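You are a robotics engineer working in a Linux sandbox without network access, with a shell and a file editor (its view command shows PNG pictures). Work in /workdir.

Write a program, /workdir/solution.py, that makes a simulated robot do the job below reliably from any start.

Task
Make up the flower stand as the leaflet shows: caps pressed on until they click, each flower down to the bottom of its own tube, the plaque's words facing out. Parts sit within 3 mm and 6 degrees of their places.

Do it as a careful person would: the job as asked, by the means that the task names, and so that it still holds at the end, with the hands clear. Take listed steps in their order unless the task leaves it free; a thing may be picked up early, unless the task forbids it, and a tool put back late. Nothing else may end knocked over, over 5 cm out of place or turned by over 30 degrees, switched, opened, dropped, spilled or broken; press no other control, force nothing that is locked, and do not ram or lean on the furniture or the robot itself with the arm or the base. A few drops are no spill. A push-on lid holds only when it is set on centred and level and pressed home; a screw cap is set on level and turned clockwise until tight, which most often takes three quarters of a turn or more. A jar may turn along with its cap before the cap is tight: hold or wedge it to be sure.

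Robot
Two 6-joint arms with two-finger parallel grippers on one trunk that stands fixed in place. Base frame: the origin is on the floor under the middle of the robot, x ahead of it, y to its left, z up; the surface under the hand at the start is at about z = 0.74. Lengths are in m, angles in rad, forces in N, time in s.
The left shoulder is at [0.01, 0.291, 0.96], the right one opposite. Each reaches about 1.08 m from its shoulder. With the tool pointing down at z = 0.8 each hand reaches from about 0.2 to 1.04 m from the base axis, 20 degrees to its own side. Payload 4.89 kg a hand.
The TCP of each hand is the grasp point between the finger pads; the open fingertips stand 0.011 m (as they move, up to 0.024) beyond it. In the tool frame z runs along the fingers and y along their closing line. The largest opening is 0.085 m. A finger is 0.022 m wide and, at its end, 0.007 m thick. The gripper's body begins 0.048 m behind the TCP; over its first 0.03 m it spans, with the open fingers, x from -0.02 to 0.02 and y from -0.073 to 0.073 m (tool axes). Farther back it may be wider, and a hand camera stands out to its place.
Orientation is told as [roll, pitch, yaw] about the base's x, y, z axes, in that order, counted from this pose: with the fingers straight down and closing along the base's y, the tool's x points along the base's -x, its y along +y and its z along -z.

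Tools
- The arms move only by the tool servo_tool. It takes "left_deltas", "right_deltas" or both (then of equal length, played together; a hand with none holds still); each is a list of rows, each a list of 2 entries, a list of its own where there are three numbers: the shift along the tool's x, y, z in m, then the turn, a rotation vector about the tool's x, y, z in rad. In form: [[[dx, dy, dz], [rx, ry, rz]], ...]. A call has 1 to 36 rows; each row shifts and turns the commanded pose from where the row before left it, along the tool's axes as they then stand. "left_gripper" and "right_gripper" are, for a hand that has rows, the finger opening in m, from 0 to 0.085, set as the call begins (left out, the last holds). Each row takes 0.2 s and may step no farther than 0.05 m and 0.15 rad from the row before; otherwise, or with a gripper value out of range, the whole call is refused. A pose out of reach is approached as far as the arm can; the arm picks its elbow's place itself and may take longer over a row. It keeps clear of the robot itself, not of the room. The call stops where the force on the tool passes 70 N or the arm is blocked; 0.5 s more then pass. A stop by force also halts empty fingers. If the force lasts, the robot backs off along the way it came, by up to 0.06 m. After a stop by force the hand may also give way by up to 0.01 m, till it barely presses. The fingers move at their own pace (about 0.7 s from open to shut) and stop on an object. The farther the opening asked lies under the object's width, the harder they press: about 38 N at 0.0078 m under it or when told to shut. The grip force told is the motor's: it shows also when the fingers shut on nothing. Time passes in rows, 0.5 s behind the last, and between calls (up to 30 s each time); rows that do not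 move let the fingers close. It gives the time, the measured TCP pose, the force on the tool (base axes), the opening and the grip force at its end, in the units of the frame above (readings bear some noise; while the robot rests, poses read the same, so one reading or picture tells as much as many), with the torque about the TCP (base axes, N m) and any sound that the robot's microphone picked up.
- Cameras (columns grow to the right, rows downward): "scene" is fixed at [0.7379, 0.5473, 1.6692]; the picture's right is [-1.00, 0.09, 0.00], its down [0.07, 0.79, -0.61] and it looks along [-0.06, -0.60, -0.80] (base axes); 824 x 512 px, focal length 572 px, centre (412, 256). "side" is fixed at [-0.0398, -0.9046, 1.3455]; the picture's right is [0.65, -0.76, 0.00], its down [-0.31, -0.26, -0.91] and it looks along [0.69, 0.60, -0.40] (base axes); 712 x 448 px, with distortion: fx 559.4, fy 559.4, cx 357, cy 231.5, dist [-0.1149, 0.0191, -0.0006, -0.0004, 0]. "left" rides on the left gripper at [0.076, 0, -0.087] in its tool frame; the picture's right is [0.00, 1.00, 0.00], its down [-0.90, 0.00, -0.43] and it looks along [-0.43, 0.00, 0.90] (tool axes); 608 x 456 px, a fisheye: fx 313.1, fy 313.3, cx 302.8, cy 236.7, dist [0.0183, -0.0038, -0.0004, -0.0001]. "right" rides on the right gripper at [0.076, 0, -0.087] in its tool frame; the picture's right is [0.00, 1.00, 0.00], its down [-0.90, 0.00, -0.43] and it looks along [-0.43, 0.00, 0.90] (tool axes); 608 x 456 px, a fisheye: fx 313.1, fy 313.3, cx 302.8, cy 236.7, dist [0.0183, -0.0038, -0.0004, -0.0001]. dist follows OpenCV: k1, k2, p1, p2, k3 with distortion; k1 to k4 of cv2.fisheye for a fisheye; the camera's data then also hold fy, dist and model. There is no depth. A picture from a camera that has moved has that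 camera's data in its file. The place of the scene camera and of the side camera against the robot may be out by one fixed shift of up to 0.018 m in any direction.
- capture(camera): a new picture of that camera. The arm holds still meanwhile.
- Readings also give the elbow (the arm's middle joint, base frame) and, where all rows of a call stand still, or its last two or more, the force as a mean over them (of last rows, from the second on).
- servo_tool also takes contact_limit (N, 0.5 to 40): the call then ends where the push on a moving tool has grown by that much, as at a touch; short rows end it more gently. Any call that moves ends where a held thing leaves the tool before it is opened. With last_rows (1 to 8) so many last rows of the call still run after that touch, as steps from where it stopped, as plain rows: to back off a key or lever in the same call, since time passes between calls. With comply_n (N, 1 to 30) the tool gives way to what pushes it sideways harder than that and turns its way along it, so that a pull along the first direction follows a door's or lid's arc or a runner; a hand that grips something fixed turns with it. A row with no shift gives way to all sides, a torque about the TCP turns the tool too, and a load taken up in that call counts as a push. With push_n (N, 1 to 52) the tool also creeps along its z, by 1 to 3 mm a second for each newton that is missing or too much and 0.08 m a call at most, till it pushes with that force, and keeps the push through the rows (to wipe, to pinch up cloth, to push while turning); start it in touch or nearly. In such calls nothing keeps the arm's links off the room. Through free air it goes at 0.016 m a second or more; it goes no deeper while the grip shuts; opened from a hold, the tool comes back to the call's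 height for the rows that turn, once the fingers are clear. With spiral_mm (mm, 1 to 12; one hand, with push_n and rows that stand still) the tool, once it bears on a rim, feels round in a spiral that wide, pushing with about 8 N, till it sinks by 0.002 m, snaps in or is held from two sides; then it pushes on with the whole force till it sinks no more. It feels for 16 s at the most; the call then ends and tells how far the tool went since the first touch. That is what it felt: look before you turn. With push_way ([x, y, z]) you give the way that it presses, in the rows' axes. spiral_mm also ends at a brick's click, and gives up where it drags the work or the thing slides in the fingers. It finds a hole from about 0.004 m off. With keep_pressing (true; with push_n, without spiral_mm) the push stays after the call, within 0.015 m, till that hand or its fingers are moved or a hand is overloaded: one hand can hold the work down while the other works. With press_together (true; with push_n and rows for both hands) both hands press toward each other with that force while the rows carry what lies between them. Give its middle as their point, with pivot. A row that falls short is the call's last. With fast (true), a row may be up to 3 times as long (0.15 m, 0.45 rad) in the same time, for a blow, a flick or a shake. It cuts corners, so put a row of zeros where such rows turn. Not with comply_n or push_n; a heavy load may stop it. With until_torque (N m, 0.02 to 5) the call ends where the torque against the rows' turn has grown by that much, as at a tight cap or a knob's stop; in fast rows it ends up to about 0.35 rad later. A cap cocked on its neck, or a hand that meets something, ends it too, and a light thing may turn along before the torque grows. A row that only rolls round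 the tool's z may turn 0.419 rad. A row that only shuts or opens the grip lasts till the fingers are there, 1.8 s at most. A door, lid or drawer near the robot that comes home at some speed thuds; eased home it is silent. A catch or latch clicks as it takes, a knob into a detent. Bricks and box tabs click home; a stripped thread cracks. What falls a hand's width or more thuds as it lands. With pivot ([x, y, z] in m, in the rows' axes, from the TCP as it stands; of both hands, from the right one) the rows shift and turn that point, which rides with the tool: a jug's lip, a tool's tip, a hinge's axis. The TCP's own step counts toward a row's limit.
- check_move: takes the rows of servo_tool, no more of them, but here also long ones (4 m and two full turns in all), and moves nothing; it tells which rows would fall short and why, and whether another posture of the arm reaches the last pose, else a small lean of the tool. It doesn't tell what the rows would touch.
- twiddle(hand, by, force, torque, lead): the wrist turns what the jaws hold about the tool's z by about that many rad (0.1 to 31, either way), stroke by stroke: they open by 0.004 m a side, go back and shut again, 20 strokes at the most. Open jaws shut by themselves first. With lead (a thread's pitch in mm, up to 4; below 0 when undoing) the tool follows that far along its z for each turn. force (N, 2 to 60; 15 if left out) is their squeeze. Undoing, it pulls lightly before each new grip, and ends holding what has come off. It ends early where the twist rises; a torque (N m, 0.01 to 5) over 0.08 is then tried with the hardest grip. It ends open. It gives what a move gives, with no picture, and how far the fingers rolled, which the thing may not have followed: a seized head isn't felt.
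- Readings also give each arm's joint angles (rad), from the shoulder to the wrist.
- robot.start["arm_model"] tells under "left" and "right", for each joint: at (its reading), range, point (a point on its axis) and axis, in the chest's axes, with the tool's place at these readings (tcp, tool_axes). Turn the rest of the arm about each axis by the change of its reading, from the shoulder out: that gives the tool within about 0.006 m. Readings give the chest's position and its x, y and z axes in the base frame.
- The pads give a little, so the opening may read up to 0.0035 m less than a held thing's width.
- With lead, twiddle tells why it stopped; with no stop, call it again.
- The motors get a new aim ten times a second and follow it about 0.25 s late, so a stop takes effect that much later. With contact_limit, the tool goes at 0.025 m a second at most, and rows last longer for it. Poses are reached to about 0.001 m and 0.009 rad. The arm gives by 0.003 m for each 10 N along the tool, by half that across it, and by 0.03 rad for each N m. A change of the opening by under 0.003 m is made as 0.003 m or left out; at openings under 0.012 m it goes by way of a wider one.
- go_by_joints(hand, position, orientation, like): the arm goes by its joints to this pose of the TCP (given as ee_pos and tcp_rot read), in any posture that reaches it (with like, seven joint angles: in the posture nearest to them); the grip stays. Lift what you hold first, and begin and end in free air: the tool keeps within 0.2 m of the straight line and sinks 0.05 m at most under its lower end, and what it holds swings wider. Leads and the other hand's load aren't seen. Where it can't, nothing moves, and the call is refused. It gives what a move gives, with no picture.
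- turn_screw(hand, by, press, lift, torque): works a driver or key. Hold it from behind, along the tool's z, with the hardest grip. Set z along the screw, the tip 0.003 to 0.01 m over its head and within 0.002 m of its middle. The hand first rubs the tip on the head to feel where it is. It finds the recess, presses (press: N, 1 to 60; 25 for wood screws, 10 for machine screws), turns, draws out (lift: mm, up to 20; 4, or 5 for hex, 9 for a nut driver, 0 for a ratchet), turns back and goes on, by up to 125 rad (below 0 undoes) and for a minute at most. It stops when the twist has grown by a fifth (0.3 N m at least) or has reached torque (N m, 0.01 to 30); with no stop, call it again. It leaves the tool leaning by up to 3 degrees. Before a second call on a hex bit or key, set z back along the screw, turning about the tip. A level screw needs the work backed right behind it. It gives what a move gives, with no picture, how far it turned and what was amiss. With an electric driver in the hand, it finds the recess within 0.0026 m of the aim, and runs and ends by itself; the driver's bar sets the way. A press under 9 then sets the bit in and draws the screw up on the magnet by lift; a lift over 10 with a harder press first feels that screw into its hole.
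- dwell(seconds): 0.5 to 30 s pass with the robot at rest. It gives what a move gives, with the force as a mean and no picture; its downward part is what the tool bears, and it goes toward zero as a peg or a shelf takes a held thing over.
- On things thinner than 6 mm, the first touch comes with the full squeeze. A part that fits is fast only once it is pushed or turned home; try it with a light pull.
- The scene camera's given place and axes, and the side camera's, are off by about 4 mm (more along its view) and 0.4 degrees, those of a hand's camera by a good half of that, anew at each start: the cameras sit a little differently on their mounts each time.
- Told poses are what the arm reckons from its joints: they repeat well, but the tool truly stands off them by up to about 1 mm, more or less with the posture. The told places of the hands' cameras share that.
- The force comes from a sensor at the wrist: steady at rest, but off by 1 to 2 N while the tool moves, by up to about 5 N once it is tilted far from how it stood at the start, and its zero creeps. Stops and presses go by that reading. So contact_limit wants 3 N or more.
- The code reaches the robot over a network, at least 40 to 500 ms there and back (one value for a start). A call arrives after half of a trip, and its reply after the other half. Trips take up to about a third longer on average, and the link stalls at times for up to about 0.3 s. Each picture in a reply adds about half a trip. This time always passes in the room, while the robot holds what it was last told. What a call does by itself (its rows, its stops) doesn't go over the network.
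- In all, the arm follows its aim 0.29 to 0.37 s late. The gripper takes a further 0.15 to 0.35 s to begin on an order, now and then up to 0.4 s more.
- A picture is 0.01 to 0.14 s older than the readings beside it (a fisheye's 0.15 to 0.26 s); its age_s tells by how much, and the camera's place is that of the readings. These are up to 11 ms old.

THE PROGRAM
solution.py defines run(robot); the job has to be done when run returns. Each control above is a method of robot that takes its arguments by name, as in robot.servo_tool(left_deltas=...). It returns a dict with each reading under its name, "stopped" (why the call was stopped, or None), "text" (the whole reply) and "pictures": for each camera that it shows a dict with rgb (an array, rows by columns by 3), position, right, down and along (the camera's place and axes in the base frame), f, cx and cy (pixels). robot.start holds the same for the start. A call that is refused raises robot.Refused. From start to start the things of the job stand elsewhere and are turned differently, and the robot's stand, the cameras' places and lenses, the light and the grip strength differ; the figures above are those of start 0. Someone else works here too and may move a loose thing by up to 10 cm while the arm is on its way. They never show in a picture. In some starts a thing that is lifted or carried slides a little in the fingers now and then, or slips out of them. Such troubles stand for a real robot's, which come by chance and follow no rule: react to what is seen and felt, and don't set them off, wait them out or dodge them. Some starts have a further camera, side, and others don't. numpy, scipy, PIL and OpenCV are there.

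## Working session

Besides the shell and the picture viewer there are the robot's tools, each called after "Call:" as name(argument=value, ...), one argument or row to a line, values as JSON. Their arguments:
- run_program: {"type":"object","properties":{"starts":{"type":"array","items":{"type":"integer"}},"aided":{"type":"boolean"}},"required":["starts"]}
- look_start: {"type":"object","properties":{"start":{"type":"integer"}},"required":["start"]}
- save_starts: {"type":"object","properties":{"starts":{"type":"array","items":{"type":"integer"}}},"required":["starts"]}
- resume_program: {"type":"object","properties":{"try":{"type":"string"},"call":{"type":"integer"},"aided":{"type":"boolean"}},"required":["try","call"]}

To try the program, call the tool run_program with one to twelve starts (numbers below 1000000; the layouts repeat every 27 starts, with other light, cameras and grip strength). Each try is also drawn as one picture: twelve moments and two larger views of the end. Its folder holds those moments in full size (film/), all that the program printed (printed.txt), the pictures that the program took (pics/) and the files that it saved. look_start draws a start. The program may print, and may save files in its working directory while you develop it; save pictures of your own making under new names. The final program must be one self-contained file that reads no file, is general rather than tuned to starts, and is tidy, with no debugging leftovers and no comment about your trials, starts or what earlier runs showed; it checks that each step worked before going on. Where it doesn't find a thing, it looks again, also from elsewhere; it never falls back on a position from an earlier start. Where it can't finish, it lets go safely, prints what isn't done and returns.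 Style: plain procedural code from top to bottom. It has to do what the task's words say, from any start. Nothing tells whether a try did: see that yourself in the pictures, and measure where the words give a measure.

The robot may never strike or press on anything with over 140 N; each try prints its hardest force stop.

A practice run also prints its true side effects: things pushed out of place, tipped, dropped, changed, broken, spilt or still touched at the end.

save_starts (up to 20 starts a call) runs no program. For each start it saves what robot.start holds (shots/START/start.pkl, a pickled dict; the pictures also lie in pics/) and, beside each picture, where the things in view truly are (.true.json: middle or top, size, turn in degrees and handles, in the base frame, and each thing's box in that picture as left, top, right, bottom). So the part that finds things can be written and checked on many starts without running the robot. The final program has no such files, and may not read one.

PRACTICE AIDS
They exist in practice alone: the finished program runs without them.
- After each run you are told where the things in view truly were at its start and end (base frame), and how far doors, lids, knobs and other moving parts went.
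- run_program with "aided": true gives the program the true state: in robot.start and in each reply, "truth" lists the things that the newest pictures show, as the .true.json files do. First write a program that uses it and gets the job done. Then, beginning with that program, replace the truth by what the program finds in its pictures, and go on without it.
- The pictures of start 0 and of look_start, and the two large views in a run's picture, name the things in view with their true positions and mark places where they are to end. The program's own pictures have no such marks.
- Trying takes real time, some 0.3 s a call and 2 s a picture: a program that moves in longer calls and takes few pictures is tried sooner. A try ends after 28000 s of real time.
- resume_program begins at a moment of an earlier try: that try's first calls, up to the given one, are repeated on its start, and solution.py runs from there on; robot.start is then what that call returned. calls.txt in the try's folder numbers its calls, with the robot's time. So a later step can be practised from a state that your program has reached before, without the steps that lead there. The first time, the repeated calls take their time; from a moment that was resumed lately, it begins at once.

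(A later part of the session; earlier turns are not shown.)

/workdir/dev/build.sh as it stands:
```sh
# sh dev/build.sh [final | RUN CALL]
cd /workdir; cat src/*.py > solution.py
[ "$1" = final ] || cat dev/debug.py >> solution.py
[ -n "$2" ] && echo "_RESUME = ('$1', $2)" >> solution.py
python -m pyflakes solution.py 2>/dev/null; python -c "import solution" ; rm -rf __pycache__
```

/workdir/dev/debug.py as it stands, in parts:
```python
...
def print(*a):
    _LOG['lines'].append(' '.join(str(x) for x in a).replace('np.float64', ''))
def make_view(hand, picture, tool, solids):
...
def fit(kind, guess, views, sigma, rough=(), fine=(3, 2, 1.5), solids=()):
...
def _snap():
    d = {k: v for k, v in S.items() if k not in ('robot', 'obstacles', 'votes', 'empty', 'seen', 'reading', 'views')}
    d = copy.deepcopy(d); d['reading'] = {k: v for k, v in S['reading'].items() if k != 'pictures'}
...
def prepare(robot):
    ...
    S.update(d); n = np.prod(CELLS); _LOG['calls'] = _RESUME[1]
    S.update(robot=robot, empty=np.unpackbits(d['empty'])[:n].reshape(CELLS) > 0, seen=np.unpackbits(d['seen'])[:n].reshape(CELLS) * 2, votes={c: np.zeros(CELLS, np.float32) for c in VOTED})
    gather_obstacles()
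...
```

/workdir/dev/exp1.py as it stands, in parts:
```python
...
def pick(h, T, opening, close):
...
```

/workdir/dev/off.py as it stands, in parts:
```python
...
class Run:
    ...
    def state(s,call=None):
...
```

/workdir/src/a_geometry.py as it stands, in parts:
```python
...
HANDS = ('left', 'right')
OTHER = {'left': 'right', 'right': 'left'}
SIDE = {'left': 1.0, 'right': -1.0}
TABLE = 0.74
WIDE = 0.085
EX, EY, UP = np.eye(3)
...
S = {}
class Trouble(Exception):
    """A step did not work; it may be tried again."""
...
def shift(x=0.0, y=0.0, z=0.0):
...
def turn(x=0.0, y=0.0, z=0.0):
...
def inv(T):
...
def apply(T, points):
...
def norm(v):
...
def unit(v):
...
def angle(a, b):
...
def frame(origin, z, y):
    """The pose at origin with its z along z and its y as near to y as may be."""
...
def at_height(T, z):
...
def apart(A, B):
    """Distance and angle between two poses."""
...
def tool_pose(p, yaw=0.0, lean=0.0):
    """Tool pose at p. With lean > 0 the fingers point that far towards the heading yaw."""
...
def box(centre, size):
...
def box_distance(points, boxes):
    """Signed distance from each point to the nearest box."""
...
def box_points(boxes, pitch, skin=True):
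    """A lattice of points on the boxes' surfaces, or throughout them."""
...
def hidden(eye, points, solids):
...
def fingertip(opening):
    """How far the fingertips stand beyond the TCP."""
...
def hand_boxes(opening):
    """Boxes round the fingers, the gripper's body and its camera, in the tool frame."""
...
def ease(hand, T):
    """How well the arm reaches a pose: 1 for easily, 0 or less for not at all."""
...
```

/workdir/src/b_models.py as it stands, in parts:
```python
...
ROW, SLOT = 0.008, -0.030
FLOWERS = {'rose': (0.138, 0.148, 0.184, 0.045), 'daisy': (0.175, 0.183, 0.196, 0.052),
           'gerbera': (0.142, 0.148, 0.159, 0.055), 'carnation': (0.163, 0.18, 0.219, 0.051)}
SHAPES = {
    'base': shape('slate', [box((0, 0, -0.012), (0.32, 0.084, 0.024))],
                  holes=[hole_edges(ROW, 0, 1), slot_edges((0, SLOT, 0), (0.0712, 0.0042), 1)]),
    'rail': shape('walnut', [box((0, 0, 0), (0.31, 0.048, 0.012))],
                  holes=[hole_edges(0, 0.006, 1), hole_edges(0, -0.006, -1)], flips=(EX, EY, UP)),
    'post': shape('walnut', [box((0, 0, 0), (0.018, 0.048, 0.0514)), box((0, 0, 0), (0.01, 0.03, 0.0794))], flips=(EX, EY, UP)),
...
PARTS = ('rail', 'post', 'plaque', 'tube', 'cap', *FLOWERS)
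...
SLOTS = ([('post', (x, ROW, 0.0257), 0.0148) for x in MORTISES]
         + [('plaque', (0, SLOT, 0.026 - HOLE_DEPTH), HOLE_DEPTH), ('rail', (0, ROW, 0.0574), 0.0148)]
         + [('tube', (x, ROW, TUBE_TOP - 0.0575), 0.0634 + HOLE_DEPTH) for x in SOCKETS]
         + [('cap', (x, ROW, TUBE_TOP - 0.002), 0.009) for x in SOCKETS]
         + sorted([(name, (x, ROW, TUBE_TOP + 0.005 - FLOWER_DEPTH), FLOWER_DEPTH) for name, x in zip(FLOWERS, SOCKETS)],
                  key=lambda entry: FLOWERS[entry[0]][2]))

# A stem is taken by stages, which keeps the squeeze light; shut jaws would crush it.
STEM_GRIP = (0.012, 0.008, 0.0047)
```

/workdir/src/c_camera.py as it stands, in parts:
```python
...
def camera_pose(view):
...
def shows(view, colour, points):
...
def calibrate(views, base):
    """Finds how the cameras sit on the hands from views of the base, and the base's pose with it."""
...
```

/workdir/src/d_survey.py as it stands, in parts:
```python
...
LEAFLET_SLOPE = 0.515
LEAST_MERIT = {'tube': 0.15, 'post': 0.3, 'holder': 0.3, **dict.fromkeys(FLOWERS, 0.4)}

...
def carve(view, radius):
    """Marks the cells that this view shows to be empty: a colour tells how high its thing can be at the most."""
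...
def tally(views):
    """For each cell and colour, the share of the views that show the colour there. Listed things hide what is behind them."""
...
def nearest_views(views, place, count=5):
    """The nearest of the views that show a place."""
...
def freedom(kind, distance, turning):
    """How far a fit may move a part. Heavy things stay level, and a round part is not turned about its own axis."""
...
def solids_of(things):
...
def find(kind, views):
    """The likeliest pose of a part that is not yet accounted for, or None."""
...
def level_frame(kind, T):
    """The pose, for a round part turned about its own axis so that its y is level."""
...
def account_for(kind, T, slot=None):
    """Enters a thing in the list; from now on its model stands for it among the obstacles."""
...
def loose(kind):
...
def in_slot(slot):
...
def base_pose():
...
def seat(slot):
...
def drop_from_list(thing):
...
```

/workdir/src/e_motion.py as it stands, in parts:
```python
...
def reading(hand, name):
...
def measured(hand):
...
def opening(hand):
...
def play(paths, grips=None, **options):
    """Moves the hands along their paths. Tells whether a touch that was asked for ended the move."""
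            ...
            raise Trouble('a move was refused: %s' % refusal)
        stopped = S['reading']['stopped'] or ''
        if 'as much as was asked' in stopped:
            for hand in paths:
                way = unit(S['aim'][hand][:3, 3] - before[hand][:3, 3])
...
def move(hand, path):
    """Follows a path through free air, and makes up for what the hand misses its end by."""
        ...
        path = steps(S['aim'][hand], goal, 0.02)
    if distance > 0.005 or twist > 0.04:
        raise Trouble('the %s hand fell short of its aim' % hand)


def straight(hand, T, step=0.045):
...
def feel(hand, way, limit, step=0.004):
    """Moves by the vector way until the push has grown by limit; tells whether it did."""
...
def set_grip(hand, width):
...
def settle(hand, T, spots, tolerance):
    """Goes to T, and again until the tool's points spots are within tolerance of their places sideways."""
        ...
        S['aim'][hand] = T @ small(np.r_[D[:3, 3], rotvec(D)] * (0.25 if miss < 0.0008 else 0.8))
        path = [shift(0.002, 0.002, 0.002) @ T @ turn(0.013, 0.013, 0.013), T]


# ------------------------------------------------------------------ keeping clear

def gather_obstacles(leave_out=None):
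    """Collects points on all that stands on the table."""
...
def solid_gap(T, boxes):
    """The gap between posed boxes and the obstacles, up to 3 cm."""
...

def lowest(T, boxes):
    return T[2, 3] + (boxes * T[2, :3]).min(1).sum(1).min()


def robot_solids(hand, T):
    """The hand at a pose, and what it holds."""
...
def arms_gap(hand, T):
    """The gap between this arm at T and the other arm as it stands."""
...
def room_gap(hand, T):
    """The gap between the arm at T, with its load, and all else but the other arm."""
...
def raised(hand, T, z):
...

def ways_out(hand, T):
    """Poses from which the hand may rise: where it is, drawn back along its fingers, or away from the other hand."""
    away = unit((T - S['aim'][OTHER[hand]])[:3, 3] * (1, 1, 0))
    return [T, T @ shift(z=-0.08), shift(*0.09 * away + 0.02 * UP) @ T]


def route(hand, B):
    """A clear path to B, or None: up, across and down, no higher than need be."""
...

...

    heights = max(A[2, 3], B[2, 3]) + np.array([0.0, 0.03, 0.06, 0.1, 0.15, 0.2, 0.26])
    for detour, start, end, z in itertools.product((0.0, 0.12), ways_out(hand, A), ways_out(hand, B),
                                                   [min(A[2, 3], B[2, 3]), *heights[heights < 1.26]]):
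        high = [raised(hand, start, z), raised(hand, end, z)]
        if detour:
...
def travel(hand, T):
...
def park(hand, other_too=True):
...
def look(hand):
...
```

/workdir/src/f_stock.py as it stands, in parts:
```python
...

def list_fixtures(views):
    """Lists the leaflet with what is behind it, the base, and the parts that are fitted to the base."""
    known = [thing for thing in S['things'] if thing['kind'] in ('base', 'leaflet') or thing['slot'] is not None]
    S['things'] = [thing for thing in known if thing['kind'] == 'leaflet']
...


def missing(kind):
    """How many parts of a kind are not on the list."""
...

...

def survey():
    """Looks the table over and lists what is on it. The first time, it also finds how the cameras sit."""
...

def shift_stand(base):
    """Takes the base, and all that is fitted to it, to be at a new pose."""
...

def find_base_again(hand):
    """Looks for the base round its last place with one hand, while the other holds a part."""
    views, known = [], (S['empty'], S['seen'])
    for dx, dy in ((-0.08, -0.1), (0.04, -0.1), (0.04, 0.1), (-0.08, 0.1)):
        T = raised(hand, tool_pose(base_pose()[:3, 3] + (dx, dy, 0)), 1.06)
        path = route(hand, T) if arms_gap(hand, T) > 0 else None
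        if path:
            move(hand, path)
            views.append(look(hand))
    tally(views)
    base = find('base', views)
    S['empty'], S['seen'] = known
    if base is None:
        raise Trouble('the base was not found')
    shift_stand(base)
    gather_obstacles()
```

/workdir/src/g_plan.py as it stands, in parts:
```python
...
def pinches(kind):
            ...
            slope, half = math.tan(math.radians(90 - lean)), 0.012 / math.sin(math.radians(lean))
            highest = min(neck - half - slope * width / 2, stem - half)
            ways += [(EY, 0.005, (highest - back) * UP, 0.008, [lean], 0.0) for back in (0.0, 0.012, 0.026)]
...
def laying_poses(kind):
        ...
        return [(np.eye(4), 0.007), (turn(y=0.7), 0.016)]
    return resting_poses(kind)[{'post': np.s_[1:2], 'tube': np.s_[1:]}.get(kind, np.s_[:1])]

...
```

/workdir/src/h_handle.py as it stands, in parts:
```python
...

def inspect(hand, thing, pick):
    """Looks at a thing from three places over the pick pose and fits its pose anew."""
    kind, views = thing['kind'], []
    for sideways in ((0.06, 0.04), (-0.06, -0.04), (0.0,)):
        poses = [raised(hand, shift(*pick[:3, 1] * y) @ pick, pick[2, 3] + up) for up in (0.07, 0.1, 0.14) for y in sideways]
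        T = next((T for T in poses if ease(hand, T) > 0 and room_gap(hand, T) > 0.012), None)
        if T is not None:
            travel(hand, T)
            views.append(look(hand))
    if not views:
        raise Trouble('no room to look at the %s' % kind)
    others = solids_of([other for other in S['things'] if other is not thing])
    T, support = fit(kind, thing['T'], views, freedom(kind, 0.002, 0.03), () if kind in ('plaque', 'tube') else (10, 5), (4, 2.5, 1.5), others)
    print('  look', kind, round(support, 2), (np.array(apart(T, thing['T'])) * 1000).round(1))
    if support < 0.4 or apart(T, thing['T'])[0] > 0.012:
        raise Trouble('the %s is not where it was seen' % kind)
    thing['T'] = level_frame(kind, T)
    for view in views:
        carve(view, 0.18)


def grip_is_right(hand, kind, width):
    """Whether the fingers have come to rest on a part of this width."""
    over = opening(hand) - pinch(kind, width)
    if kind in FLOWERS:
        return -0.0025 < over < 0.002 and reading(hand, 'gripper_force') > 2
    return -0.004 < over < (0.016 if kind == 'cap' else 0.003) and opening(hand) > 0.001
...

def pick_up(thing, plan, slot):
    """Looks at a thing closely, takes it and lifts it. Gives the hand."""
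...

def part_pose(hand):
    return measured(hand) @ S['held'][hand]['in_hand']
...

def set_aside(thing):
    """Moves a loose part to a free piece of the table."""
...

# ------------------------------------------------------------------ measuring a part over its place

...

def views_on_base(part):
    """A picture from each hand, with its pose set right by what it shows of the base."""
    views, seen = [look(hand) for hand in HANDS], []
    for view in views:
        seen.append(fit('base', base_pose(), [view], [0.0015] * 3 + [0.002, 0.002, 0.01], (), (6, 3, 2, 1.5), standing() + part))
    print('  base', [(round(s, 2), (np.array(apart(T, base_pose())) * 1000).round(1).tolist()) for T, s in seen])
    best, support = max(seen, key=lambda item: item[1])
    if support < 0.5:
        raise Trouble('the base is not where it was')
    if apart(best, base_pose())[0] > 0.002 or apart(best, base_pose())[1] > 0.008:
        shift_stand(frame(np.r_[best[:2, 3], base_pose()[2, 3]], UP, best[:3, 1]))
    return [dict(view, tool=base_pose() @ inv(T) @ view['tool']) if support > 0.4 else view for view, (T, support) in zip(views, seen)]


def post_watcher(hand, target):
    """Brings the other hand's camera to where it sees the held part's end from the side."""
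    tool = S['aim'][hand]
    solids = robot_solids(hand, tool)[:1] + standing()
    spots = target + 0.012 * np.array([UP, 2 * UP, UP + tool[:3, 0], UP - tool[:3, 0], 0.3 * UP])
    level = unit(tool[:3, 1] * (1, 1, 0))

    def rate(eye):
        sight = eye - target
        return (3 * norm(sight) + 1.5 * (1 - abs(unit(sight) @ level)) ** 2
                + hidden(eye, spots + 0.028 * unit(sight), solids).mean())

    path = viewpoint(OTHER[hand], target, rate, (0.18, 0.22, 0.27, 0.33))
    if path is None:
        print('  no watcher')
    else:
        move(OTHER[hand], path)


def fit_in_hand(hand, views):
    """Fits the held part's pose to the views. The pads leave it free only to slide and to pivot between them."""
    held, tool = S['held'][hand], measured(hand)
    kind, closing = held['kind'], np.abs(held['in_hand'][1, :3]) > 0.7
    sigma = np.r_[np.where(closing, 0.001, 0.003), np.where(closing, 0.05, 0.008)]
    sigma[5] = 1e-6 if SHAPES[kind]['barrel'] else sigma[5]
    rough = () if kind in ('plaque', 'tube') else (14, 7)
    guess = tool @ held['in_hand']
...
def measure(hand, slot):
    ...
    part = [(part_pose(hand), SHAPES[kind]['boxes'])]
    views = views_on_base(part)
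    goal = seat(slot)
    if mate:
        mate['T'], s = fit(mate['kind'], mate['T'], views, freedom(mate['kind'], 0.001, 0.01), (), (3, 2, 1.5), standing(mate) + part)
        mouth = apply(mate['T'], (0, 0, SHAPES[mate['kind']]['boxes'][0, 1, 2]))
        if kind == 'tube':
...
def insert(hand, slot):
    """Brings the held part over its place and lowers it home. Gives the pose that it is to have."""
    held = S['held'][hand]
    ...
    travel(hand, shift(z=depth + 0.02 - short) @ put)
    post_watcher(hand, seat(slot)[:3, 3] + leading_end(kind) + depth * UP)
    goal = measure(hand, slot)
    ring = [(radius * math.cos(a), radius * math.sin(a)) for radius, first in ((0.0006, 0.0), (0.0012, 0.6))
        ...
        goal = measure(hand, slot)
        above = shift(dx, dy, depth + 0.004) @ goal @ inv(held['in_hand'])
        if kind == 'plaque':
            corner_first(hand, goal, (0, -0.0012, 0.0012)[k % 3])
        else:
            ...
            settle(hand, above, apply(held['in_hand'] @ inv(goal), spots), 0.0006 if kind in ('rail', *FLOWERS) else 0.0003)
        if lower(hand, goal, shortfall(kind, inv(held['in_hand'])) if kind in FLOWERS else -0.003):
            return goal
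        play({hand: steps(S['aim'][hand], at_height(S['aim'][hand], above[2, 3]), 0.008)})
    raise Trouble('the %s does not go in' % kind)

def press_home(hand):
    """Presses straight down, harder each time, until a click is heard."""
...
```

```bash
cd /workdir && cat dev/exp8.py; cat runs/030_start6*/log.txt | cut -c1-220 | tail -40; sed -n 112,260p runs/026_start2*/log.txt | grep -v "base \[" | cut -c1-150
```

```text
def _g(*mms):
    out = []
    for mm in mms:
        set_grip('left', mm * 1e-3); out.append('%.1f' % (opening('left') * 1e3))
    return ','.join(out)
def _run(robot):
    prepare(robot)
    print('a', *[_g(0, 29, 10, 4.6) for _ in range(6)])
    print('b', *[_g(85, 29, 10, 4.6) for _ in range(6)])
    print('c', *[_g(10, 4.6) for _ in range(14)])
    print('d', *[_g(29, 4.6) for _ in range(14)])
    print('e', *['%g>' % w + _g(0, w)[4:] for w in np.arange(8, 14.1, 0.5)])
    print('f', *['%g>' % w + _g(85, w)[5:] for w in np.arange(3, 10.1, 0.5)])
    print('g', *['%g>' % w + _g(0, 12, w)[4:] for w in np.arange(3, 8.1, 0.5)])
0 a 0.0,28.7,10.0,4.1 0.0,28.7,10.0,4.1 0.0,28.7,10.0,4.1 0.0,28.7,10.0,4.1 0.0,28.7,10.0,4.1 0.0,28.7,10.0,4.1
1 b 85.0,29.2,10.0,4.4 85.0,28.7,10.0,4.1 85.0,29.2,10.4,4.8 85.0,29.2,10.4,4.8 84.8,28.7,9.5,4.1 84.8,28.7,10.0,4.1
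2 c 10.0,4.4 10.4,4.4 9.2,4.4 10.4,4.4 9.2,4.4 10.4,4.8 10.0,4.1 10.0,4.1 10.0,4.4 10.4,5.3 10.0,4.1 10.0,4.4 10.4,4.8 9.5,5.3
3 d 29.2,4.4 28.4,5.3 29.2,4.4 29.6,4.8 28.7,4.1 28.7,4.1 28.7,4.1 28.7,3.6 28.7,5.6 29.6,5.3 29.2,4.1 29.2,4.4 29.2,4.8 28.7,3.6
4 e 8>8.0 8.5>8.0 9>10.0 9.5>10.0 10>10.0 10.5>10.9 11>10.9 11.5>12.1 12>12.1 12.5>12.8 13>12.8 13.5>13.9 14>13.9
5 f 3>2.7 3.5>2.7 4>4.4 4.5>4.4 5>6.0 5.5>5.3 6>5.3 6.5>6.5 7>7.1 7.5>7.7 8>7.7 8.5>8.8 9>8.0 9.5>9.5 10>10.4
6 g 3>12.1,2.0 3.5>12.1,4.1 4>12.1,4.1 4.5>12.1,4.1 5>12.1,6.0 5.5>12.1,6.0 6>12.1,6.0 6.5>12.1,6.0 7>12.1,8.0 7.5>12.1,8.0 8>12.1,8.0
111   seated 0.72 [-0.4 -0.3  0.1] 0.7
112 FILL 8 cap call 296 t 556
113   look cap 0.92 [ 0. 10.]
114   plan left 0.05 [0.828 0.43  0.767] 1 0.055
115   grip 16.8 45.1
116   put 0 0
118   mate 0.61 [0.6, -1.0]
119   measure 0.54 [ 0.5  0.2 -0.2] [0.1 3.  0. ]
121   mate 0.53 [1.4, -0.0]
122   measure 0.78 [-0.6  0.9 -0.5] [ -0.  -14.9  -0. ]
123   lower True 1.0 [0.3, 0.4, 1.5] 30.1
124   press 20 False -0.2 [0.5, 0.5, 3.8]
125   press 30 True -6.3 [1.3, -2.1, 2.8]
127   seated 0.91 [0.5 0.8 0.4] 0.5
128 FILL 9 cap call 329 t 617
129   short 4.0 7 [0.1, 0.3, -0.2]
130   look cap 0.88 [ 0.3 16.1]
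131   plan left 0.04 [0.509 0.213 0.766] 0 0.055
132   grip 17.6 44.7
133   put 0 0
135   mate 0.62 [0.6, 0.0]
136   measure 0.52 [ 0.9  0.2 -0.6] [ 0.  18.9 -0. ]
138   mate 0.58 [0.0, 0.4]
139   measure 0.79 [-0.5 -0.6  1. ] [ 0.2 -8.4 -0. ]
140   lower True 2.0 [0.4, -0.2, 1.3] 31.7
141   press 20 True -1.5 [1.0, -0.6, 2.2]
143   seated 0.93 [0.1 0.2 0.7] 0.1
144 FILL 10 cap call 359 t 670
145   look cap 0.88 [0.9 8.6]
146   plan left 0.06 [0.7   0.456 0.767] 1 0.055
147   grip 17.3 44.7
148   put 0 0
150   mate 0.66 [0.6, -1.2]
151   measure 0.57 [ 0.6  0.3 -1.2] [ 0.  12.9 -0. ]
153   mate 0.7 [1.0, -1.0]
154   measure 0.87 [-1.  -0.4  1.3] [ -0.2 -24.    0. ]
155   lower True 2.0 [0.3, 0.4, 1.6] 30.4
156   press 20 True -1.4 [0.3, -0.3, 0.6]
158   seated 0.93 [ 0.2 -0.7  0.6] 0.5
159 FILL 11 cap call 388 t 726
160   look cap 0.95 [ 0.9 25.9]
161   plan right 0.14 [0.469 0.362 0.767] 1 0.055
162   grip 17.3 45.2
163   put 0 0
165   mate 0.72 [-0.4, -0.5]
166   measure 0.57 [-0.8 -0.1 -0.3] [ 0.1 25.1  0. ]
168   mate 0.65 [-0.3, -0.1]
169   measure 0.82 [1.  0.4 0. ] [ -0.9 -20.3   0. ]
170   lower True 1.5 [0.0, -0.3, 1.4] 30.4
171   press 20 True -1.1 [0.3, 0.4, 1.5]
173   seated 0.95 [-0.6 -0.6  0.4] 0.2
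174 FILL 12 gerbera call 419 t 781
175   look gerbera 0.94 [1.4 3.8]
176   plan left 2.33 [ 0.513 -0.403  0.775] 25 0.029
177   grip 4.8 5.9
178   put 60 25
180   mate 0.89 [0.0, -0.8]
181   measure 0.88 [ 0.2 -0.  -1.3] [-0.  -1.9 -0. ]
183   mate 0.89 [0.0, -0.7]
184   measure 0.84 [-0.1  0.1  0.5] [-0.2  0.5 -0. ]
185   lower False 23.4 [2.6, -0.7, 1.3] 4.5
187   seated 0.54 [ 0.4 -1.6 -0. ] 1.3
188 FILL 13 rose call 453 t 855
189   look rose 0.96 [1.9 0.8]
190   plan left 2.23 [ 0.461 -0.219  0.771] 23 0.029
191   grip 4.8 7.7
192   put 60 23
194   mate 0.89 [0.6, 0.6]
195   measure 0.88 [-0.1 -0.1 -1.2] [ 0.1 -3.1 -0. ]
197   mate 0.91 [0.7, 0.3]
198   measure 0.88 [-0.1  0.   0.5] [ 0.  -0.1 -0. ]
199   lower False 22.3 [1.1, -0.3, -0.1] 4.8
201   seated 0.52 [0.5 0.3 0. ] 1.0
202 FILL 14 daisy call 482 t 922
203   look daisy 0.97 [1.  3.1]
204   plan right 1.65 [ 0.851 -0.401  0.775] 18 0.029
205   grip 4.0 41.1
206   put 65 0
208   mate 0.87 [0.4, 0.3]
209   measure 0.71 [-1.2 -1.2 -0.1] [-0.7 10.6 -0. ]
211   mate 0.84 [0.4, 0.4]
212   measure 0.73 [-0.2 -0.1  0.7] [-0.7  3.4 -0. ]
213   lower True 2.0 [1.6, -0.9, -3.8] 2.9
215   seated 0.57 [-0.1  0.2 -0. ] 0.6
216 FILL 15 carnation call 511 t 994
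217   short 3.8 5 [0.7, -0.2, 0.0]
218   look carnation 0.9 [0.7 3.2]
219   plan right 1.45 [ 0.746 -0.037  0.772] 28 0.029
220   grip 4.8 10.2
221   put 60 0
223   mate 0.83 [-0.9, -0.5]
224   measure 0.73 [-0.6  0.2  1.5] [-1.2  0.7  0. ]
226   mate 0.86 [-0.9, -0.6]
227   measure 0.76 [-0.1 -0.5  0.4] [-7.1  0.9 -0. ]
228   lower True 2.5 [1.5, 0.0, -3.0] 4.5
230   seated 0.93 [-1.2  0.   0. ] 0.6
```

```bash
cd /workdir && grep -rh "heard" runs/026_start2*/calls.txt runs/026_start2*/printed.txt | head -5; grep -rho "heard: [a-z ,]*" runs/*/ 2>/dev/null | sort | uniq -c | head; head -c 900 runs/026_start2*/calls.txt; ls runs/026_start2*/ | head -20; python - <<'EOF'
import re
p='/workdir/src/e_motion.py'; s=open(p).read()
s=s.replace("""        stopped = S['reading']['stopped'] or ''
""","""        stopped = S['reading']['stopped'] or ''
        S['clicked'] |= any(sound in S['reading']['text'].partition('heard')[2] for sound in ('snap', 'click'))
""")
s=s.replace("if distance > 0.005 or twist > 0.04:","if distance > 0.02 or twist > 0.1:")
s=s.replace("""        path = [shift(0.002, 0.002, 0.002) @ T @ turn(0.013, 0.013, 0.013), T]
""","""        path = [shift(0.002, 0.002, 0.002) @ T @ turn(0.013, 0.013, 0.013), T]
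    if miss > 0.003:
        raise Trouble('the %s hand fell short of its aim' % hand)
""")
old=s[s.index("def ways_out"):s.index("def route")]
s=s.replace(old,'''def ways_out(hand, T):
    """Poses from which the hand may rise: where it is, drawn back along its fingers, or moved aside."""
    away = unit((T - S['aim'][OTHER[hand]])[:3, 3] * (1, 1, 0))
    return [T, T @ shift(z=-0.08), shift(*0.09 * away + 0.02 * UP) @ T] + [shift(*0.1 * way) @ T for way in (-EX, EY, -EY)]


''')
s=s.replace("""    heights = max(A[2, 3], B[2, 3]) + np.array([0.0, 0.03, 0.06, 0.1, 0.15, 0.2, 0.26])
    for detour, start, end, z in itertools.product((0.0, 0.12), ways_out(hand, A), ways_out(hand, B),
                                                   [min(A[2, 3], B[2, 3]), *heights[heights < 1.26]]):
""","""    floor = 0.93 if norm((A - B)[:2, 3]) > 0.2 else 0.0
    heights = max(A[2, 3], B[2, 3], floor) + np.array([0.0, 0.03, 0.06, 0.1, 0.15, 0.2, 0.26])
    heights = [max(min(A[2, 3], B[2, 3]), floor), *heights[heights < 1.26]]
    for detour, start, end, z in itertools.product((0.0, 0.12), ways_out(hand, A), ways_out(hand, B), heights):
""")
open(p,'w').write(s)
EOF
```

```text
      1 heard: snap
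1 1.0 s servo_tool
2 2.2 s servo_tool
3 5.1 s servo_tool
4 5.3 s capture
5 5.9 s capture
6 8.4 s servo_tool
7 8.7 s capture
8 9.2 s capture
9 11.6 s servo_tool
10 11.8 s capture
11 12.3 s capture
12 15.5 s servo_tool
13 15.7 s capture
14 16.2 s capture
15 18.7 s servo_tool
16 19.0 s capture
17 19.5 s capture
18 21.9 s servo_tool
19 22.1 s capture
20 22.6 s capture
21 35.3 s servo_tool
22 39.6 s servo_tool
23 39.9 s capture
24 43.6 s servo_tool
25 43.9 s capture
26 47.6 s servo_tool
27 47.9 s capture
28 55.0 s servo_tool
29 62.4 s servo_tool
30 62.6 s capture
31 66.4 s servo_tool
32 66.6 s capture
33 70.4 s servo_tool
34 70.7 s capture
35 86.3 s servo_tool
36 87.4 s servo_tool
37 89.9 s servo_tool
38 90.2 s capture
39 92.3 s servo_tool
40 92.6 s capture
41 94.3 s servo_tool
42 94.5 s capture
43 97.4 s servo_tool
44 98.7 s servo_tool
45 100.0 s servo_tool
46 102.7 s servo_tool
47 104.2 s scalls.txt
film
film.png
log.pkl
log.txt
pics
printed.txt
solution.py
```

```bash
cd /workdir && python - <<'EOF'
p='/workdir/src/e_motion.py'; s=open(p).read()
s=s.replace('''    """Poses from which the hand may rise: where it is, drawn back along its fingers, or moved aside."""
    away = unit((T - S['aim'][OTHER[hand]])[:3, 3] * (1, 1, 0))
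    return [T, T @ shift(z=-0.08), shift(*0.09 * away + 0.02 * UP) @ T] + [shift(*0.1 * way) @ T for way in (-EX, EY, -EY)]
''','''    """Poses from which the hand may rise: where it is, drawn back along its fingers, or if it is free, moved aside."""
    away = unit((T - S['aim'][OTHER[hand]])[:3, 3] * (1, 1, 0))
    aside = (away + 0.2 * UP, -EX, EY, -EY) if room_gap(hand, T) > 0.001 else ()
    return [T, T @ shift(z=-0.08)] + [shift(*0.1 * way) @ T for way in aside]
''')
s=s.replace('''def lowest(T, boxes):''','''def room_to_grip(T):
    """The gap round a hand at T whose fingers open and shut."""
    return min(solid_gap(T, hand_boxes(width)) for width in (0.0, 0.04, WIDE))


def lowest(T, boxes):''')
open(p,'w').write(s)

p='/workdir/src/d_survey.py'; s=open(p).read()
s=s.replace("LEAST_MERIT = {'tube': 0.15,","LEAST_MERIT = {'base': 0.1, 'leaflet': 0.1, 'tube': 0.15,")
open(p,'w').write(s)

p='/workdir/src/f_stock.py'; s=open(p).read()
old=s[s.index("def survey():"):s.index("def shift_stand")]
s=s.replace(old,'''def views_from_elsewhere(views):
    """Pictures of the places that the sweep shows badly: the far side of the table, behind the leaflet and round the base."""
    targets = [np.array([0.95, y, TABLE]) for y in (-0.55, -0.3, 0.3, 0.55)] + [apply(base_pose(), (0, y, -0.024)) for y in (-0.07, 0.07)]
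    targets += [apply(thing['T'], (x, 0.1, 0)) for thing in loose('backdrop') for x in (-0.2, 0.2)]
    screens, more = solids_of(S['things']), []
    for target in sorted(targets * 2, key=lambda spot: (spot[1] > 0, abs(spot[1]))):
        sights = np.array([unit(camera_pose(view)[:3, 3] - target) for view in nearest_views(views + more, target, 8)] + [UP])

        def rate(eye):
            sight = eye - target
            return 3 * norm(sight) + 2 * (sights @ unit(sight)).max() + 9 * hidden(eye, target[None] + 0.02 * UP, screens)[0]

        hand = 'left' if target[1] > 0 else 'right'
        park(OTHER[hand])
        path = viewpoint(hand, target, rate, (0.26, 0.33))
        if path:
            move(hand, path)
            more.append(look(hand))
    return more


def survey():
    """Looks the table over and lists what is on it. The first time, it also finds how the cameras sit."""
    views = sweep_table()
    if not S['calibrated']:
        list_fixtures(views)
        calibrate(views, base_pose())
        take_stock(views)
        views += views_of_base('left') + views_of_base('right')
        calibrate(views, base_pose())
        S['calibrated'] = True
    take_stock(views)
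    if any(missing(kind) for kind in PARTS):
        take_stock(views + views_from_elsewhere(views))


''')
old=s[s.index("def find_base_again"):]
s=s.replace(old,'''def find_base_again(hand):
    """Looks for the base round its last place with one hand, while the other holds a part."""
    views = []
    for dx, dy in ((-0.08, -0.1), (0.04, -0.1), (0.04, 0.1), (-0.08, 0.1)):
        T = raised(hand, tool_pose(base_pose()[:3, 3] + (dx, dy, 0)), 1.06)
        path = route(hand, T) if arms_gap(hand, T) > 0 else None
        if path:
            move(hand, path)
            views.append(look(hand))
    known = {key: S[key] for key in ('things', 'empty', 'seen')}
    S['things'] = loose('leaflet')
    tally(views)
    base = locate_base(views, known['things'])
    S.update(known)
    if base is None:
        raise Trouble('the base was not found')
    shift_stand(base)
    gather_obstacles()
''')
old=s[s.index("def list_fixtures"):s.index("def missing")]
s=s.replace(old,'''def locate_base(views, known):
    """The base's pose, or None: at its place among the known things if it is still there, else anywhere."""
    for thing in known:
        near = nearest_views(views, thing['T'][:3, 3], 6) if thing['kind'] == 'base' else []
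        if near:
            fitted = solids_of([other for other in known if other['slot'] is not None])
            T, support = fit('base', thing['T'], near, freedom('base', 0.003, 0.02), (), (6, 3, 2), fitted)
            if support > 0.55:
                return T
    return find('base', views)


def list_fixtures(views):
    """Lists the leaflet with what is behind it, the base, and the parts that are fitted to the base."""
    known = S['things']
    S['things'] = loose('leaflet')
    tally(views)
    leaflet = S['things'].pop()['T'] if S['things'] else find('leaflet', views)
    if leaflet is not None:
        account_for('leaflet', leaflet)
        account_for('backdrop', frame(apply(leaflet, (0, 0, -0.157)), UP, EX))
    base = locate_base(views, known)
    if base is None:
        S['things'] = known or S['things']
        gather_obstacles()
        raise Trouble('the base was not found')
    old = next((thing['T'] for thing in known if thing['kind'] == 'base'), base)
    account_for('base', base)
    for thing in known:
        if thing['slot'] is not None:
            account_for(thing['kind'], base @ inv(old) @ thing['T'], thing['slot'])


''')
s=s.replace('''    list_fixtures(views)
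    for kind in PARTS:''','''    list_fixtures(views)
    S['views'] = views
    for kind in PARTS:''')
open(p,'w').write(s)

p='/workdir/src/g_plan.py'; s=open(p).read()
s=s.replace("highest = min(neck - half - slope * width / 2, stem - half)","highest = min(neck - half - slope * width / 2 - 0.003, stem - half - 0.001)")
s=s.replace("{'post': np.s_[1:2], 'tube': np.s_[1:]}","{'post': np.s_[:2], 'tube': np.s_[1:]}")
open(p,'w').write(s)
EOF
```

```text
(no output)
```

```bash
cd /workdir && python - <<'EOF'
p='/workdir/src/h_handle.py'; s=open(p).read()
def swap(a,b,new):
    global s
    i=s.index(a); j=s.index(b,i) if b else len(s)
    s=s[:i]+new+s[j:]
swap("def inspect","def grip_is_right",'''def inspect(hand, thing, pick):
    """Looks at a thing from three places over the pick pose and fits its pose anew."""
    kind, views = thing['kind'], []
    for sideways in ((0.06, 0.04), (-0.06, -0.04), (0.0,)):
        poses = [raised(hand, shift(*way * distance + pick[:3, 1] * y) @ pick, 0.0)
                 for way in (UP, -pick[:3, 2]) for distance in (0.07, 0.1, 0.14) for y in sideways]
        T = next((T for T in poses if ease(hand, T) > 0 and min(room_gap(hand, T), room_to_grip(T)) > 0.012), None)
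        if T is not None:
            travel(hand, T)
            if opening(hand) < WIDE - 0.005:
                set_grip(hand, WIDE)
            views.append(look(hand))
    if not views:
        raise Trouble('no room to look at the %s' % kind)
    others = solids_of([other for other in S['things'] if other is not thing])
    rough = () if kind in ('plaque', 'tube') else (10, 5)
    T, support = fit(kind, thing['T'], views, freedom(kind, 0.002, 0.03), rough, (4, 2.5, 1.5), others)
    print('  look', kind, round(support, 2), (np.array(apart(T, thing['T'])) * 1000).round(1))
    if support < 0.4 or apart(T, thing['T'])[0] > 0.02:
        raise Trouble('the %s is not where it was seen' % kind)
    thing['T'] = facing_front(T, S['views'] + views) if kind == 'plaque' else level_frame(kind, T)
    for view in views:
        carve(view, 0.18)


''')
swap("def pick_up","def part_pose",'''def close_on(hand, kind, width):
    """Closes the fingers on a part; tells whether they have it."""
    if kind not in FLOWERS:
        set_grip(hand, 0.0)
        return grip_is_right(hand, kind, width)
    for stage in STEM_GRIP:
        if reading(hand, 'gripper_force') > 3 and opening(hand) > 0.0065:
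            return False
        set_grip(hand, stage)
    play({hand: [S['aim'][hand]] * 2})
    return grip_is_right(hand, kind, width)


def headroom(hand):
    """How far the held part may rise, up to 5 cm, before it would meet the leaflet."""
    skin = apply(part_pose(hand), SHAPES[S['held'][hand]['kind']]['skin'])
    clear = [z for z in np.arange(0.01, 0.051, 0.005)
             if all(box_distance(apply(inv(T), skin + z * UP), boxes).min() > 0.003 for T, boxes in solids_of(loose('leaflet')))]
    return max(clear, default=0.01)


def pick_up(thing, plan, slot):
    """Looks at a thing closely, takes it and lifts it. Gives the hand."""
    kind, hand = thing['kind'], plan['hand']
    park(OTHER[hand])
    inspect(hand, thing, plan['pick'])
    plan = plan_move(thing, slot, [hand]) or plan_move(thing, None, [hand])
    if not plan:
        raise Trouble('no way to take hold of the %s' % kind)
    print('  plan', hand, round(plan['cost'], 2), plan['pick'][:3, 3].round(3), round(np.degrees(angle(plan['pick'][:3, 2], -UP))), round(plan['opening'], 3))
    above = shift(z=0.04) @ plan['pick']
    if kind in FLOWERS:
        set_grip(hand, 0.0)  # from shut, the fingers go to small openings most exactly
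    set_grip(hand, plan['opening'])
    travel(hand, above)
    settle(hand, above, np.zeros(3), 0.0008)
    if feel(hand, (plan['pick'][2, 3] - measured(hand)[2, 3]) * UP, 5, 0.005):
        play({hand: [shift(z=0.001) @ S['aim'][hand]]})
        if measured(hand)[2, 3] > plan['pick'][2, 3] + 0.004:
            straight(hand, above)
            raise Trouble('the fingers met something beside the %s' % kind)
    taken = close_on(hand, kind, plan['width'])
    print('  grip', round(opening(hand) * 1000, 1), reading(hand, 'gripper_force'))
    if not taken:
        set_grip(hand, plan['opening'])
        straight(hand, above)
        raise Trouble('the %s is not in the fingers' % kind)
    S['held'][hand] = dict(kind=kind, in_hand=squared(kind, inv(measured(hand)) @ thing['T']), width=plan['width'])
    drop_from_list(thing)
    gather_obstacles()
    straight(hand, shift(z=headroom(hand)) @ S['aim'][hand], 0.012)
    if not still_held(hand):
        raise Trouble('the %s has left the fingers' % kind)
    return hand


def holder():
    return next((hand for hand in HANDS if S['held'][hand]), None)


''')
swap("def set_aside","# ------------------------------------------------------------------ measuring",'''def distance_from(thing, T, boxes):
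    return box_distance(apply(inv(T) @ thing['T'], SHAPES[thing['kind']]['skin']), boxes).min()


def make_room(T, boxes, reach, spare):
    """Sets aside the nearest loose part within reach of the posed boxes, but none of the kind spare. Tells whether it did."""
    things = [thing for kind in PARTS if kind not in ('tube', 'plaque', spare) for thing in loose(kind)]
    for thing in sorted(things, key=lambda thing: distance_from(thing, T, boxes)):
        plan = plan_move(thing, None) if distance_from(thing, T, boxes) < reach else None
        if plan:
            print('  aside', thing['kind'])
            put_down(pick_up(thing, plan, None))
            return True
    return False


def best_plan(kind, slot):
    """The loose part of a kind that is best taken next, with its plan; one that lies on the stand comes first."""
    plans = [(thing, plan) for thing in loose(kind) if (plan := plan_move(thing, slot))]
    return min(plans, key=lambda item: item[1]['cost'] - 9 * (distance_from(item[0], base_pose(), ENVELOPE) < 0.004), default=None)


def fetch(slot):
    """Takes a part for the slot in a hold that lets it go in. What is in the way, or lies badly, is laid down anew first."""
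    kind, relaid = SLOTS[slot][0], False
    for _ in range(7):
        if not loose(kind):
            raise Trouble('no loose %s was found' % kind)
        if make_room(base_pose(), ENVELOPE, 0.004, kind):
            continue
        goal, choice = slot, best_plan(kind, slot)
        if not choice:
            if relaid and make_room(base_pose(), ENVELOPE, 0.07, kind):
                continue
            goal, choice = None, best_plan(kind, None)
        if not choice:
            if any(make_room(thing['T'], SHAPES[kind]['boxes'], 0.06, kind) for thing in loose(kind)):
                continue
            raise Trouble('no way to take hold of the %s' % kind)
        hand = pick_up(*choice, goal)
        if plan_put(hand, slot) is not None:
            return hand
        put_down(hand)
        relaid = True
    raise Trouble('no hold was found that lets the %s go in' % kind)


''')
swap("def views_on_base","def fit_in_hand",'''def views_on_base(part):
    """A picture from each hand, with its pose set right by what it shows of the base; none if the base has gone."""
    views, seen = [look(hand) for hand in HANDS], []
    for view in views:
        seen.append(fit('base', base_pose(), [view], [0.0015] * 3 + [0.002, 0.002, 0.01], (), (6, 3, 2, 1.5), standing() + part))
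    print('  base', [(round(s, 2), (np.array(apart(T, base_pose())) * 1000).round(1).tolist()) for T, s in seen])
    best, support = max(seen, key=lambda item: item[1])
    if support < 0.5:
        return []
    if apart(best, base_pose())[0] > 0.002 or apart(best, base_pose())[1] > 0.008:
        shift_stand(frame(np.r_[best[:2, 3], base_pose()[2, 3]], UP, best[:3, 1]))
    return [dict(view, tool=base_pose() @ inv(T) @ view['tool']) if support > 0.4 else view for view, (T, support) in zip(views, seen)]


def watch(hand, target, level, solids):
    """Brings a hand's camera to where it sees a place past the solids, looking as nearly along level as it can."""
    level = unit(level * (1, 1, 0))
    spots = target + 0.012 * np.array([UP, 2 * UP, UP + np.cross(level, UP), UP - np.cross(level, UP), 0.3 * UP])

    def rate(eye):
        sight = eye - target
        return (3 * norm(sight) + 1.5 * (1 - abs(unit(sight) @ level)) ** 2
                + hidden(eye, spots + 0.028 * unit(sight), solids).mean())

    path = viewpoint(hand, target, rate, (0.18, 0.22, 0.27, 0.33))
    if path is None:
        print('  no watcher')
    else:
        move(hand, path)


def bloom_offset(kind, T, views):
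    """How much higher than in the pose T the pictures show a flower's head; None if they do not show it."""
    head = SHAPES[kind]['boxes'][2]
    points = box_points(head[None], 0.004, False)
    points = apply(T, points[norm((points - head.mean(0)) / (head[1] - head[0])) < 0.52])
    views = [view for view in views if shows(view, 'usable', points).mean() > 0.8]
    heights = np.arange(-0.03, 0.12, 0.002)
    shares = sum(shows(view, kind, points + heights[:, None, None] * UP).mean(1) for view in views)
    if not views or shares.max() < 0.3 * len(views):
        return None
    print('  bloom', len(views), round(shares.max() / len(views), 2), round(1000 * heights[shares > 0.9 * shares.max()].mean(), 1))
    return heights[shares > 0.9 * shares.max()].mean()


''')
s=s.replace('''    views = views_on_base(part)
    goal = seat(slot)
''','''    views = views_on_base(part)
    if not views:
        raise Trouble('the base is not where it was')
    goal = seat(slot)
''')
s=s.replace('''    """Brings the held part over its place and lowers it home. Gives the pose that it is to have."""''','''    """Brings the held part over its place and lowers it home."""''')
s=s.replace('''    post_watcher(hand, seat(slot)[:3, 3] + leading_end(kind) + depth * UP)
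''','''    mouth = seat(slot)[:3, 3] + leading_end(kind) + depth * UP
    watch(OTHER[hand], mouth, S['aim'][hand][:3, 1], robot_solids(hand, S['aim'][hand])[:1] + standing())
''')
s=s.replace('''        above = shift(dx, dy, depth + 0.004) @ goal @ inv(held['in_hand'])
''','''        above = shift(dx, dy, depth + 0.004) @ goal @ inv(held['in_hand'])
        S['begun'] = True
''')
s=s.replace('''if kind in FLOWERS else -0.003):
            return goal
''','''if kind in FLOWERS else -0.003):
            return
''')
swap("def press_home",None,'''def press_on(kind, T):
    """Presses on top of a part with shut fingertips; on a cap harder each time, until it clicks."""
    forces = (25, 40, 52) if kind == 'cap' else (3,) if kind in FLOWERS else (12,)
    for x in (-0.115, 0.115) if kind == 'rail' else (0.0,):
        spot = apply(T, (x, 0, 0)) + (SHAPES[kind]['boxes'][:, 1, 2].max() + fingertip(0.0) + 0.015) * UP
        poses = np.array([tool_pose(spot, yaw) for yaw in np.arange(8) * np.pi / 4])
        _, above, _, hand = min((clearest(hand, ranked(hand, poses, 0.1), [0.0], 0.03) + (hand,) for hand in HANDS), key=lambda item: item[0])
        if above is None:
            return
        travel(hand, above)
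        set_grip(hand, 0.0)
        settle(hand, above, np.zeros(3), 0.0008)
        for force in forces:
            if force > 40:
                play({hand: [S['aim'][hand]] * 10}, push_n=force)
                S['aim'][hand] = at_height(above, measured(hand)[2, 3])
            elif not feel(hand, (above[2, 3] - 0.045 - S['aim'][hand][2, 3]) * UP, force, 0.003):
                break
            print('  press', force, S['clicked'], round(1000 * (measured(hand)[2, 3] - above[2, 3]), 1))
            if S['clicked']:
                break
        straight(hand, above)


def find_at_seat(thing, slot):
    """Looks with both cameras for a part in its slot or a little over it. Gives its pose, or None."""
    kind, views = thing['kind'], views_on_base([])
    if not views:
        return None
    if kind in FLOWERS:
        offset = bloom_offset(kind, seat(slot), views)
        return None if offset is None else shift(z=offset * (offset > 0.008)) @ seat(slot)
    fits = [fit(kind, shift(z=z) @ seat(slot), views, freedom(kind, 0.002, 0.03), (), (4, 2, 1.5), standing(thing)) for z in (0, 0.006, 0.012)]
    T, support = max(fits, key=lambda item: item[1] + 0.1 * (item is fits[0]))
    print('  seated', [round(s, 2) for _, s in fits], ((T - seat(slot))[:3, 3] * 1000).round(1), round(np.degrees(angle(T[:3, 2], UP)), 1))
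    return T if support > 0.4 else None


def seated(slot, in_view):
    """Whether a part sits in its slot. One that stands proud, or a cap that has not clicked, is pressed home first."""
    kind = SLOTS[slot][0]
    thing, fast = account_for(kind, seat(slot)), S['clicked'] or kind != 'cap'
    S['begun'] = False
    for k in range(4):
        gather_obstacles()
        top = apply(thing['T'], SHAPES[kind]['boxes'][-1].mean(0))
        for hand in HANDS if k or not in_view else ():
            watch(hand, top, (turn(z=0.8 * SIDE[hand] + 0.4 * k) @ base_pose())[:3, 1], standing(thing))
        T = find_at_seat(thing, slot)
        if T is not None:
            thing['T'] = T
            distance, tilt = apart(T, nearest_alike(kind, seat(slot), T))
            gather_obstacles()
            if distance < 0.0028 and tilt < 0.09 and fast:
                thing['slot'] = slot
                return True
            press_on(kind, T)
            fast = True
    return False


def fill(slot):
    """Fits a part into a slot, fetching it unless a hand holds it already."""
    kind = SLOTS[slot][0]
    S['clicked'] = False
    hand = holder() or fetch(slot)
    insert(hand, slot)
    if kind == 'cap':
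        feel(hand, -0.01 * UP, 22, 0.002)
        print('  press', S['clicked'], reading(hand, 'force'))
    if kind in FLOWERS and (bloom_offset(kind, part_pose(hand), [look(OTHER[hand])]) or 0.0) > 0.015:
        raise Trouble('the %s has slid in the fingers' % kind)
    let_go(hand)
    if not seated(slot, True):
        raise Trouble('the %s does not sit in its place' % kind)


# ------------------------------------------------------------------ the job

def back_off(hand):
    """Lifts a hand clear of whatever it was at. A cap that has clicked is left where it is."""
    if S['held'][hand] and (S['clicked'] or not still_held(hand)):
        S['held'][hand] = None
        set_grip(hand, max(0.02, min(WIDE, opening(hand) + 0.012)))
    if S['things'] and room_gap(hand, S['aim'][hand]) < 0.01:
        feel(hand, 0.04 * UP if S['held'][hand] else -0.04 * S['aim'][hand][:3, 2], 15, 0.005)


def recover(slot, attempt):
    """Gets ready for another attempt: with the part kept in hand at first, else from a new look at the table."""
    for hand in HANDS:
        back_off(hand)
    hand = holder()
    if hand and attempt % 3:
        park(hand)
        find_base_again(OTHER[hand])
    elif hand:
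        S['begun'] = False
        put_down(hand)
        survey()
    elif not (S['begun'] and seated(slot, False)):
        survey()


def work_on(slot):
    """Tries until the slot is filled; tells whether it is."""
    for attempt in range(7):
        try:
            if attempt or not loose('base'):
                recover(slot, attempt)
            if not in_slot(slot):
                fill(slot)
            S['clicked'] = False
            return True
        except Trouble as trouble:
            print('TROUBLE', trouble)
    return False


def clear_hands():
    """Lays down what is still held and takes both hands to their resting places."""
    for hand in sorted(HANDS, key=lambda hand: not S['held'][hand]):
        try:
            if S['held'][hand]:
                back_off(hand)
            if S['held'][hand]:
                put_down(hand)
        except Trouble:
            drop_gently(hand)
        try:
            park(hand)
        except Trouble as trouble:
            print('Not done: parking, as', trouble)


def drop_gently(hand):
    """Lowers what a hand holds until it bears on something, and lets go there."""
    try:
        feel(hand, (TABLE - measured(hand)[2, 3]) * UP, 3, 0.005)
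        if S['held'][hand]:
            let_go(hand)
    except Trouble as trouble:
        print('Not done: letting go, as', trouble)


def prepare(robot):
    S.update(robot=robot, reading=robot.start, things=[], calibrated=False, begun=False, clicked=False, held=dict.fromkeys(HANDS),
             tints={hand: [] for hand in HANDS}, offsets={hand: [] for hand in HANDS}, mount={hand: np.eye(4) for hand in HANDS})
    S['aim'] = {hand: measured(hand) for hand in HANDS}


def run(robot):
    prepare(robot)
    for slot, (kind, _, _) in enumerate(SLOTS):
        if not work_on(slot):
            if kind not in FLOWERS:
                break
            clear_hands()
    if S['things']:
        clear_hands()
    left = [kind for slot, (kind, _, _) in enumerate(SLOTS) if not in_slot(slot)]
    print('Not done: ' + ', '.join(left) if left else 'The flower stand is made up.')
''')
open(p,'w').write(s)
p='/workdir/src/b_models.py'; s=open(p).read()
s=s.replace('''# A stem is taken by stages''','''# The room that the stand takes up, in the base's frame.
ENVELOPE = np.array([box((0, ROW, 0.1), (0.32, 0.05, 0.2)), box((0, SLOT, 0.05), (0.08, 0.02, 0.1))])

# A stem is taken by stages''')
open(p,'w').write(s)
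p='/workdir/dev/debug.py'; s=open(p).read()
s=s.replace("'reading', 'views')}","'reading', 'views', 'dbg')}").replace("S.update(robot=robot, empty","S.update(robot=robot, views=[], empty")
open(p,'w').write(s)
EOF
sh dev/build.sh; cat > dev/t6.py <<'EOF'
exec(open('/workdir/dev/off.py').read())
R=Run('026_start2'); R.state()
for line,kind,slot in ((187,'gerbera',12),(201,'rose',13),(215,'daisy',14),(230,'carnation',15)):
    f=R.fits(line,kind)[0]; V=R.views(f)
    print(kind); bloom_offset(kind,seat(slot),V)
    for v in V: bloom_offset(kind,seat(slot),[v])
    print(' wrong slot', bloom_offset(kind,seat(12+(slot+1)%4),V))
# absent hypotheses: check later slots in the views of earlier checks
for line,k0,slots in ((13,'post',(1,2)),(38,'plaque',(3,)),(50,'rail',(4,5,6,7)),(64,'tube',(5,6,8)),(111,'tube',(8,9,10,11))):
    f=R.fits(line,k0)[0]; V=R.views(f)
    print(line,[(SLOTS[s][0],[round(fit(SLOTS[s][0],shift(z=z)@seat(s),V,freedom(SLOTS[s][0],.002,.03),(),(4,2,1.5),f['solids'])[1],2) for z in (0,.006,.012)]) for s in slots])
EOF
python dev/t6.py | sed 's/np.float64//g'
```

```text
gerbera
  bloom 2 0.89 -1.0
  bloom 1 0.89 1.0
  bloom 1 0.91 -1.0
 wrong slot None
rose
  bloom 2 0.74 -1.0
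  bloom 1 0.72 4.0
  bloom 1 0.79 -4.0
 wrong slot None
daisy
 wrong slot None
carnation
 wrong slot None
13 [('post', [(0.4), (0.23), (0.1)]), ('plaque', [(0.3), (0.3), (0.28)])]
38 [('rail', [(0.25), (0.28), (0.18)])]
50 [('tube', [(0.17), (0.13), (0.13)]), ('tube', [(0.22), (0.17), (0.15)]), ('tube', [(0.32), (0.26), (0.24)]), ('tube', [(0.25), (0.2), (0.21)])]
64 [('tube', [(0.18), (0.18), (0.2)]), ('tube', [(0.25), (0.17), (0.16)]), ('cap', [(0.17), (0.14), (0.23)])]
111 [('cap', [(0.36), (0.28), (0.38)]), ('cap', [(0.26), (0.27), (0.34)]), ('cap', [(0.16), (0.27), (0.28)]), ('cap', [(0.22), (0.23), (0.23)])]
```

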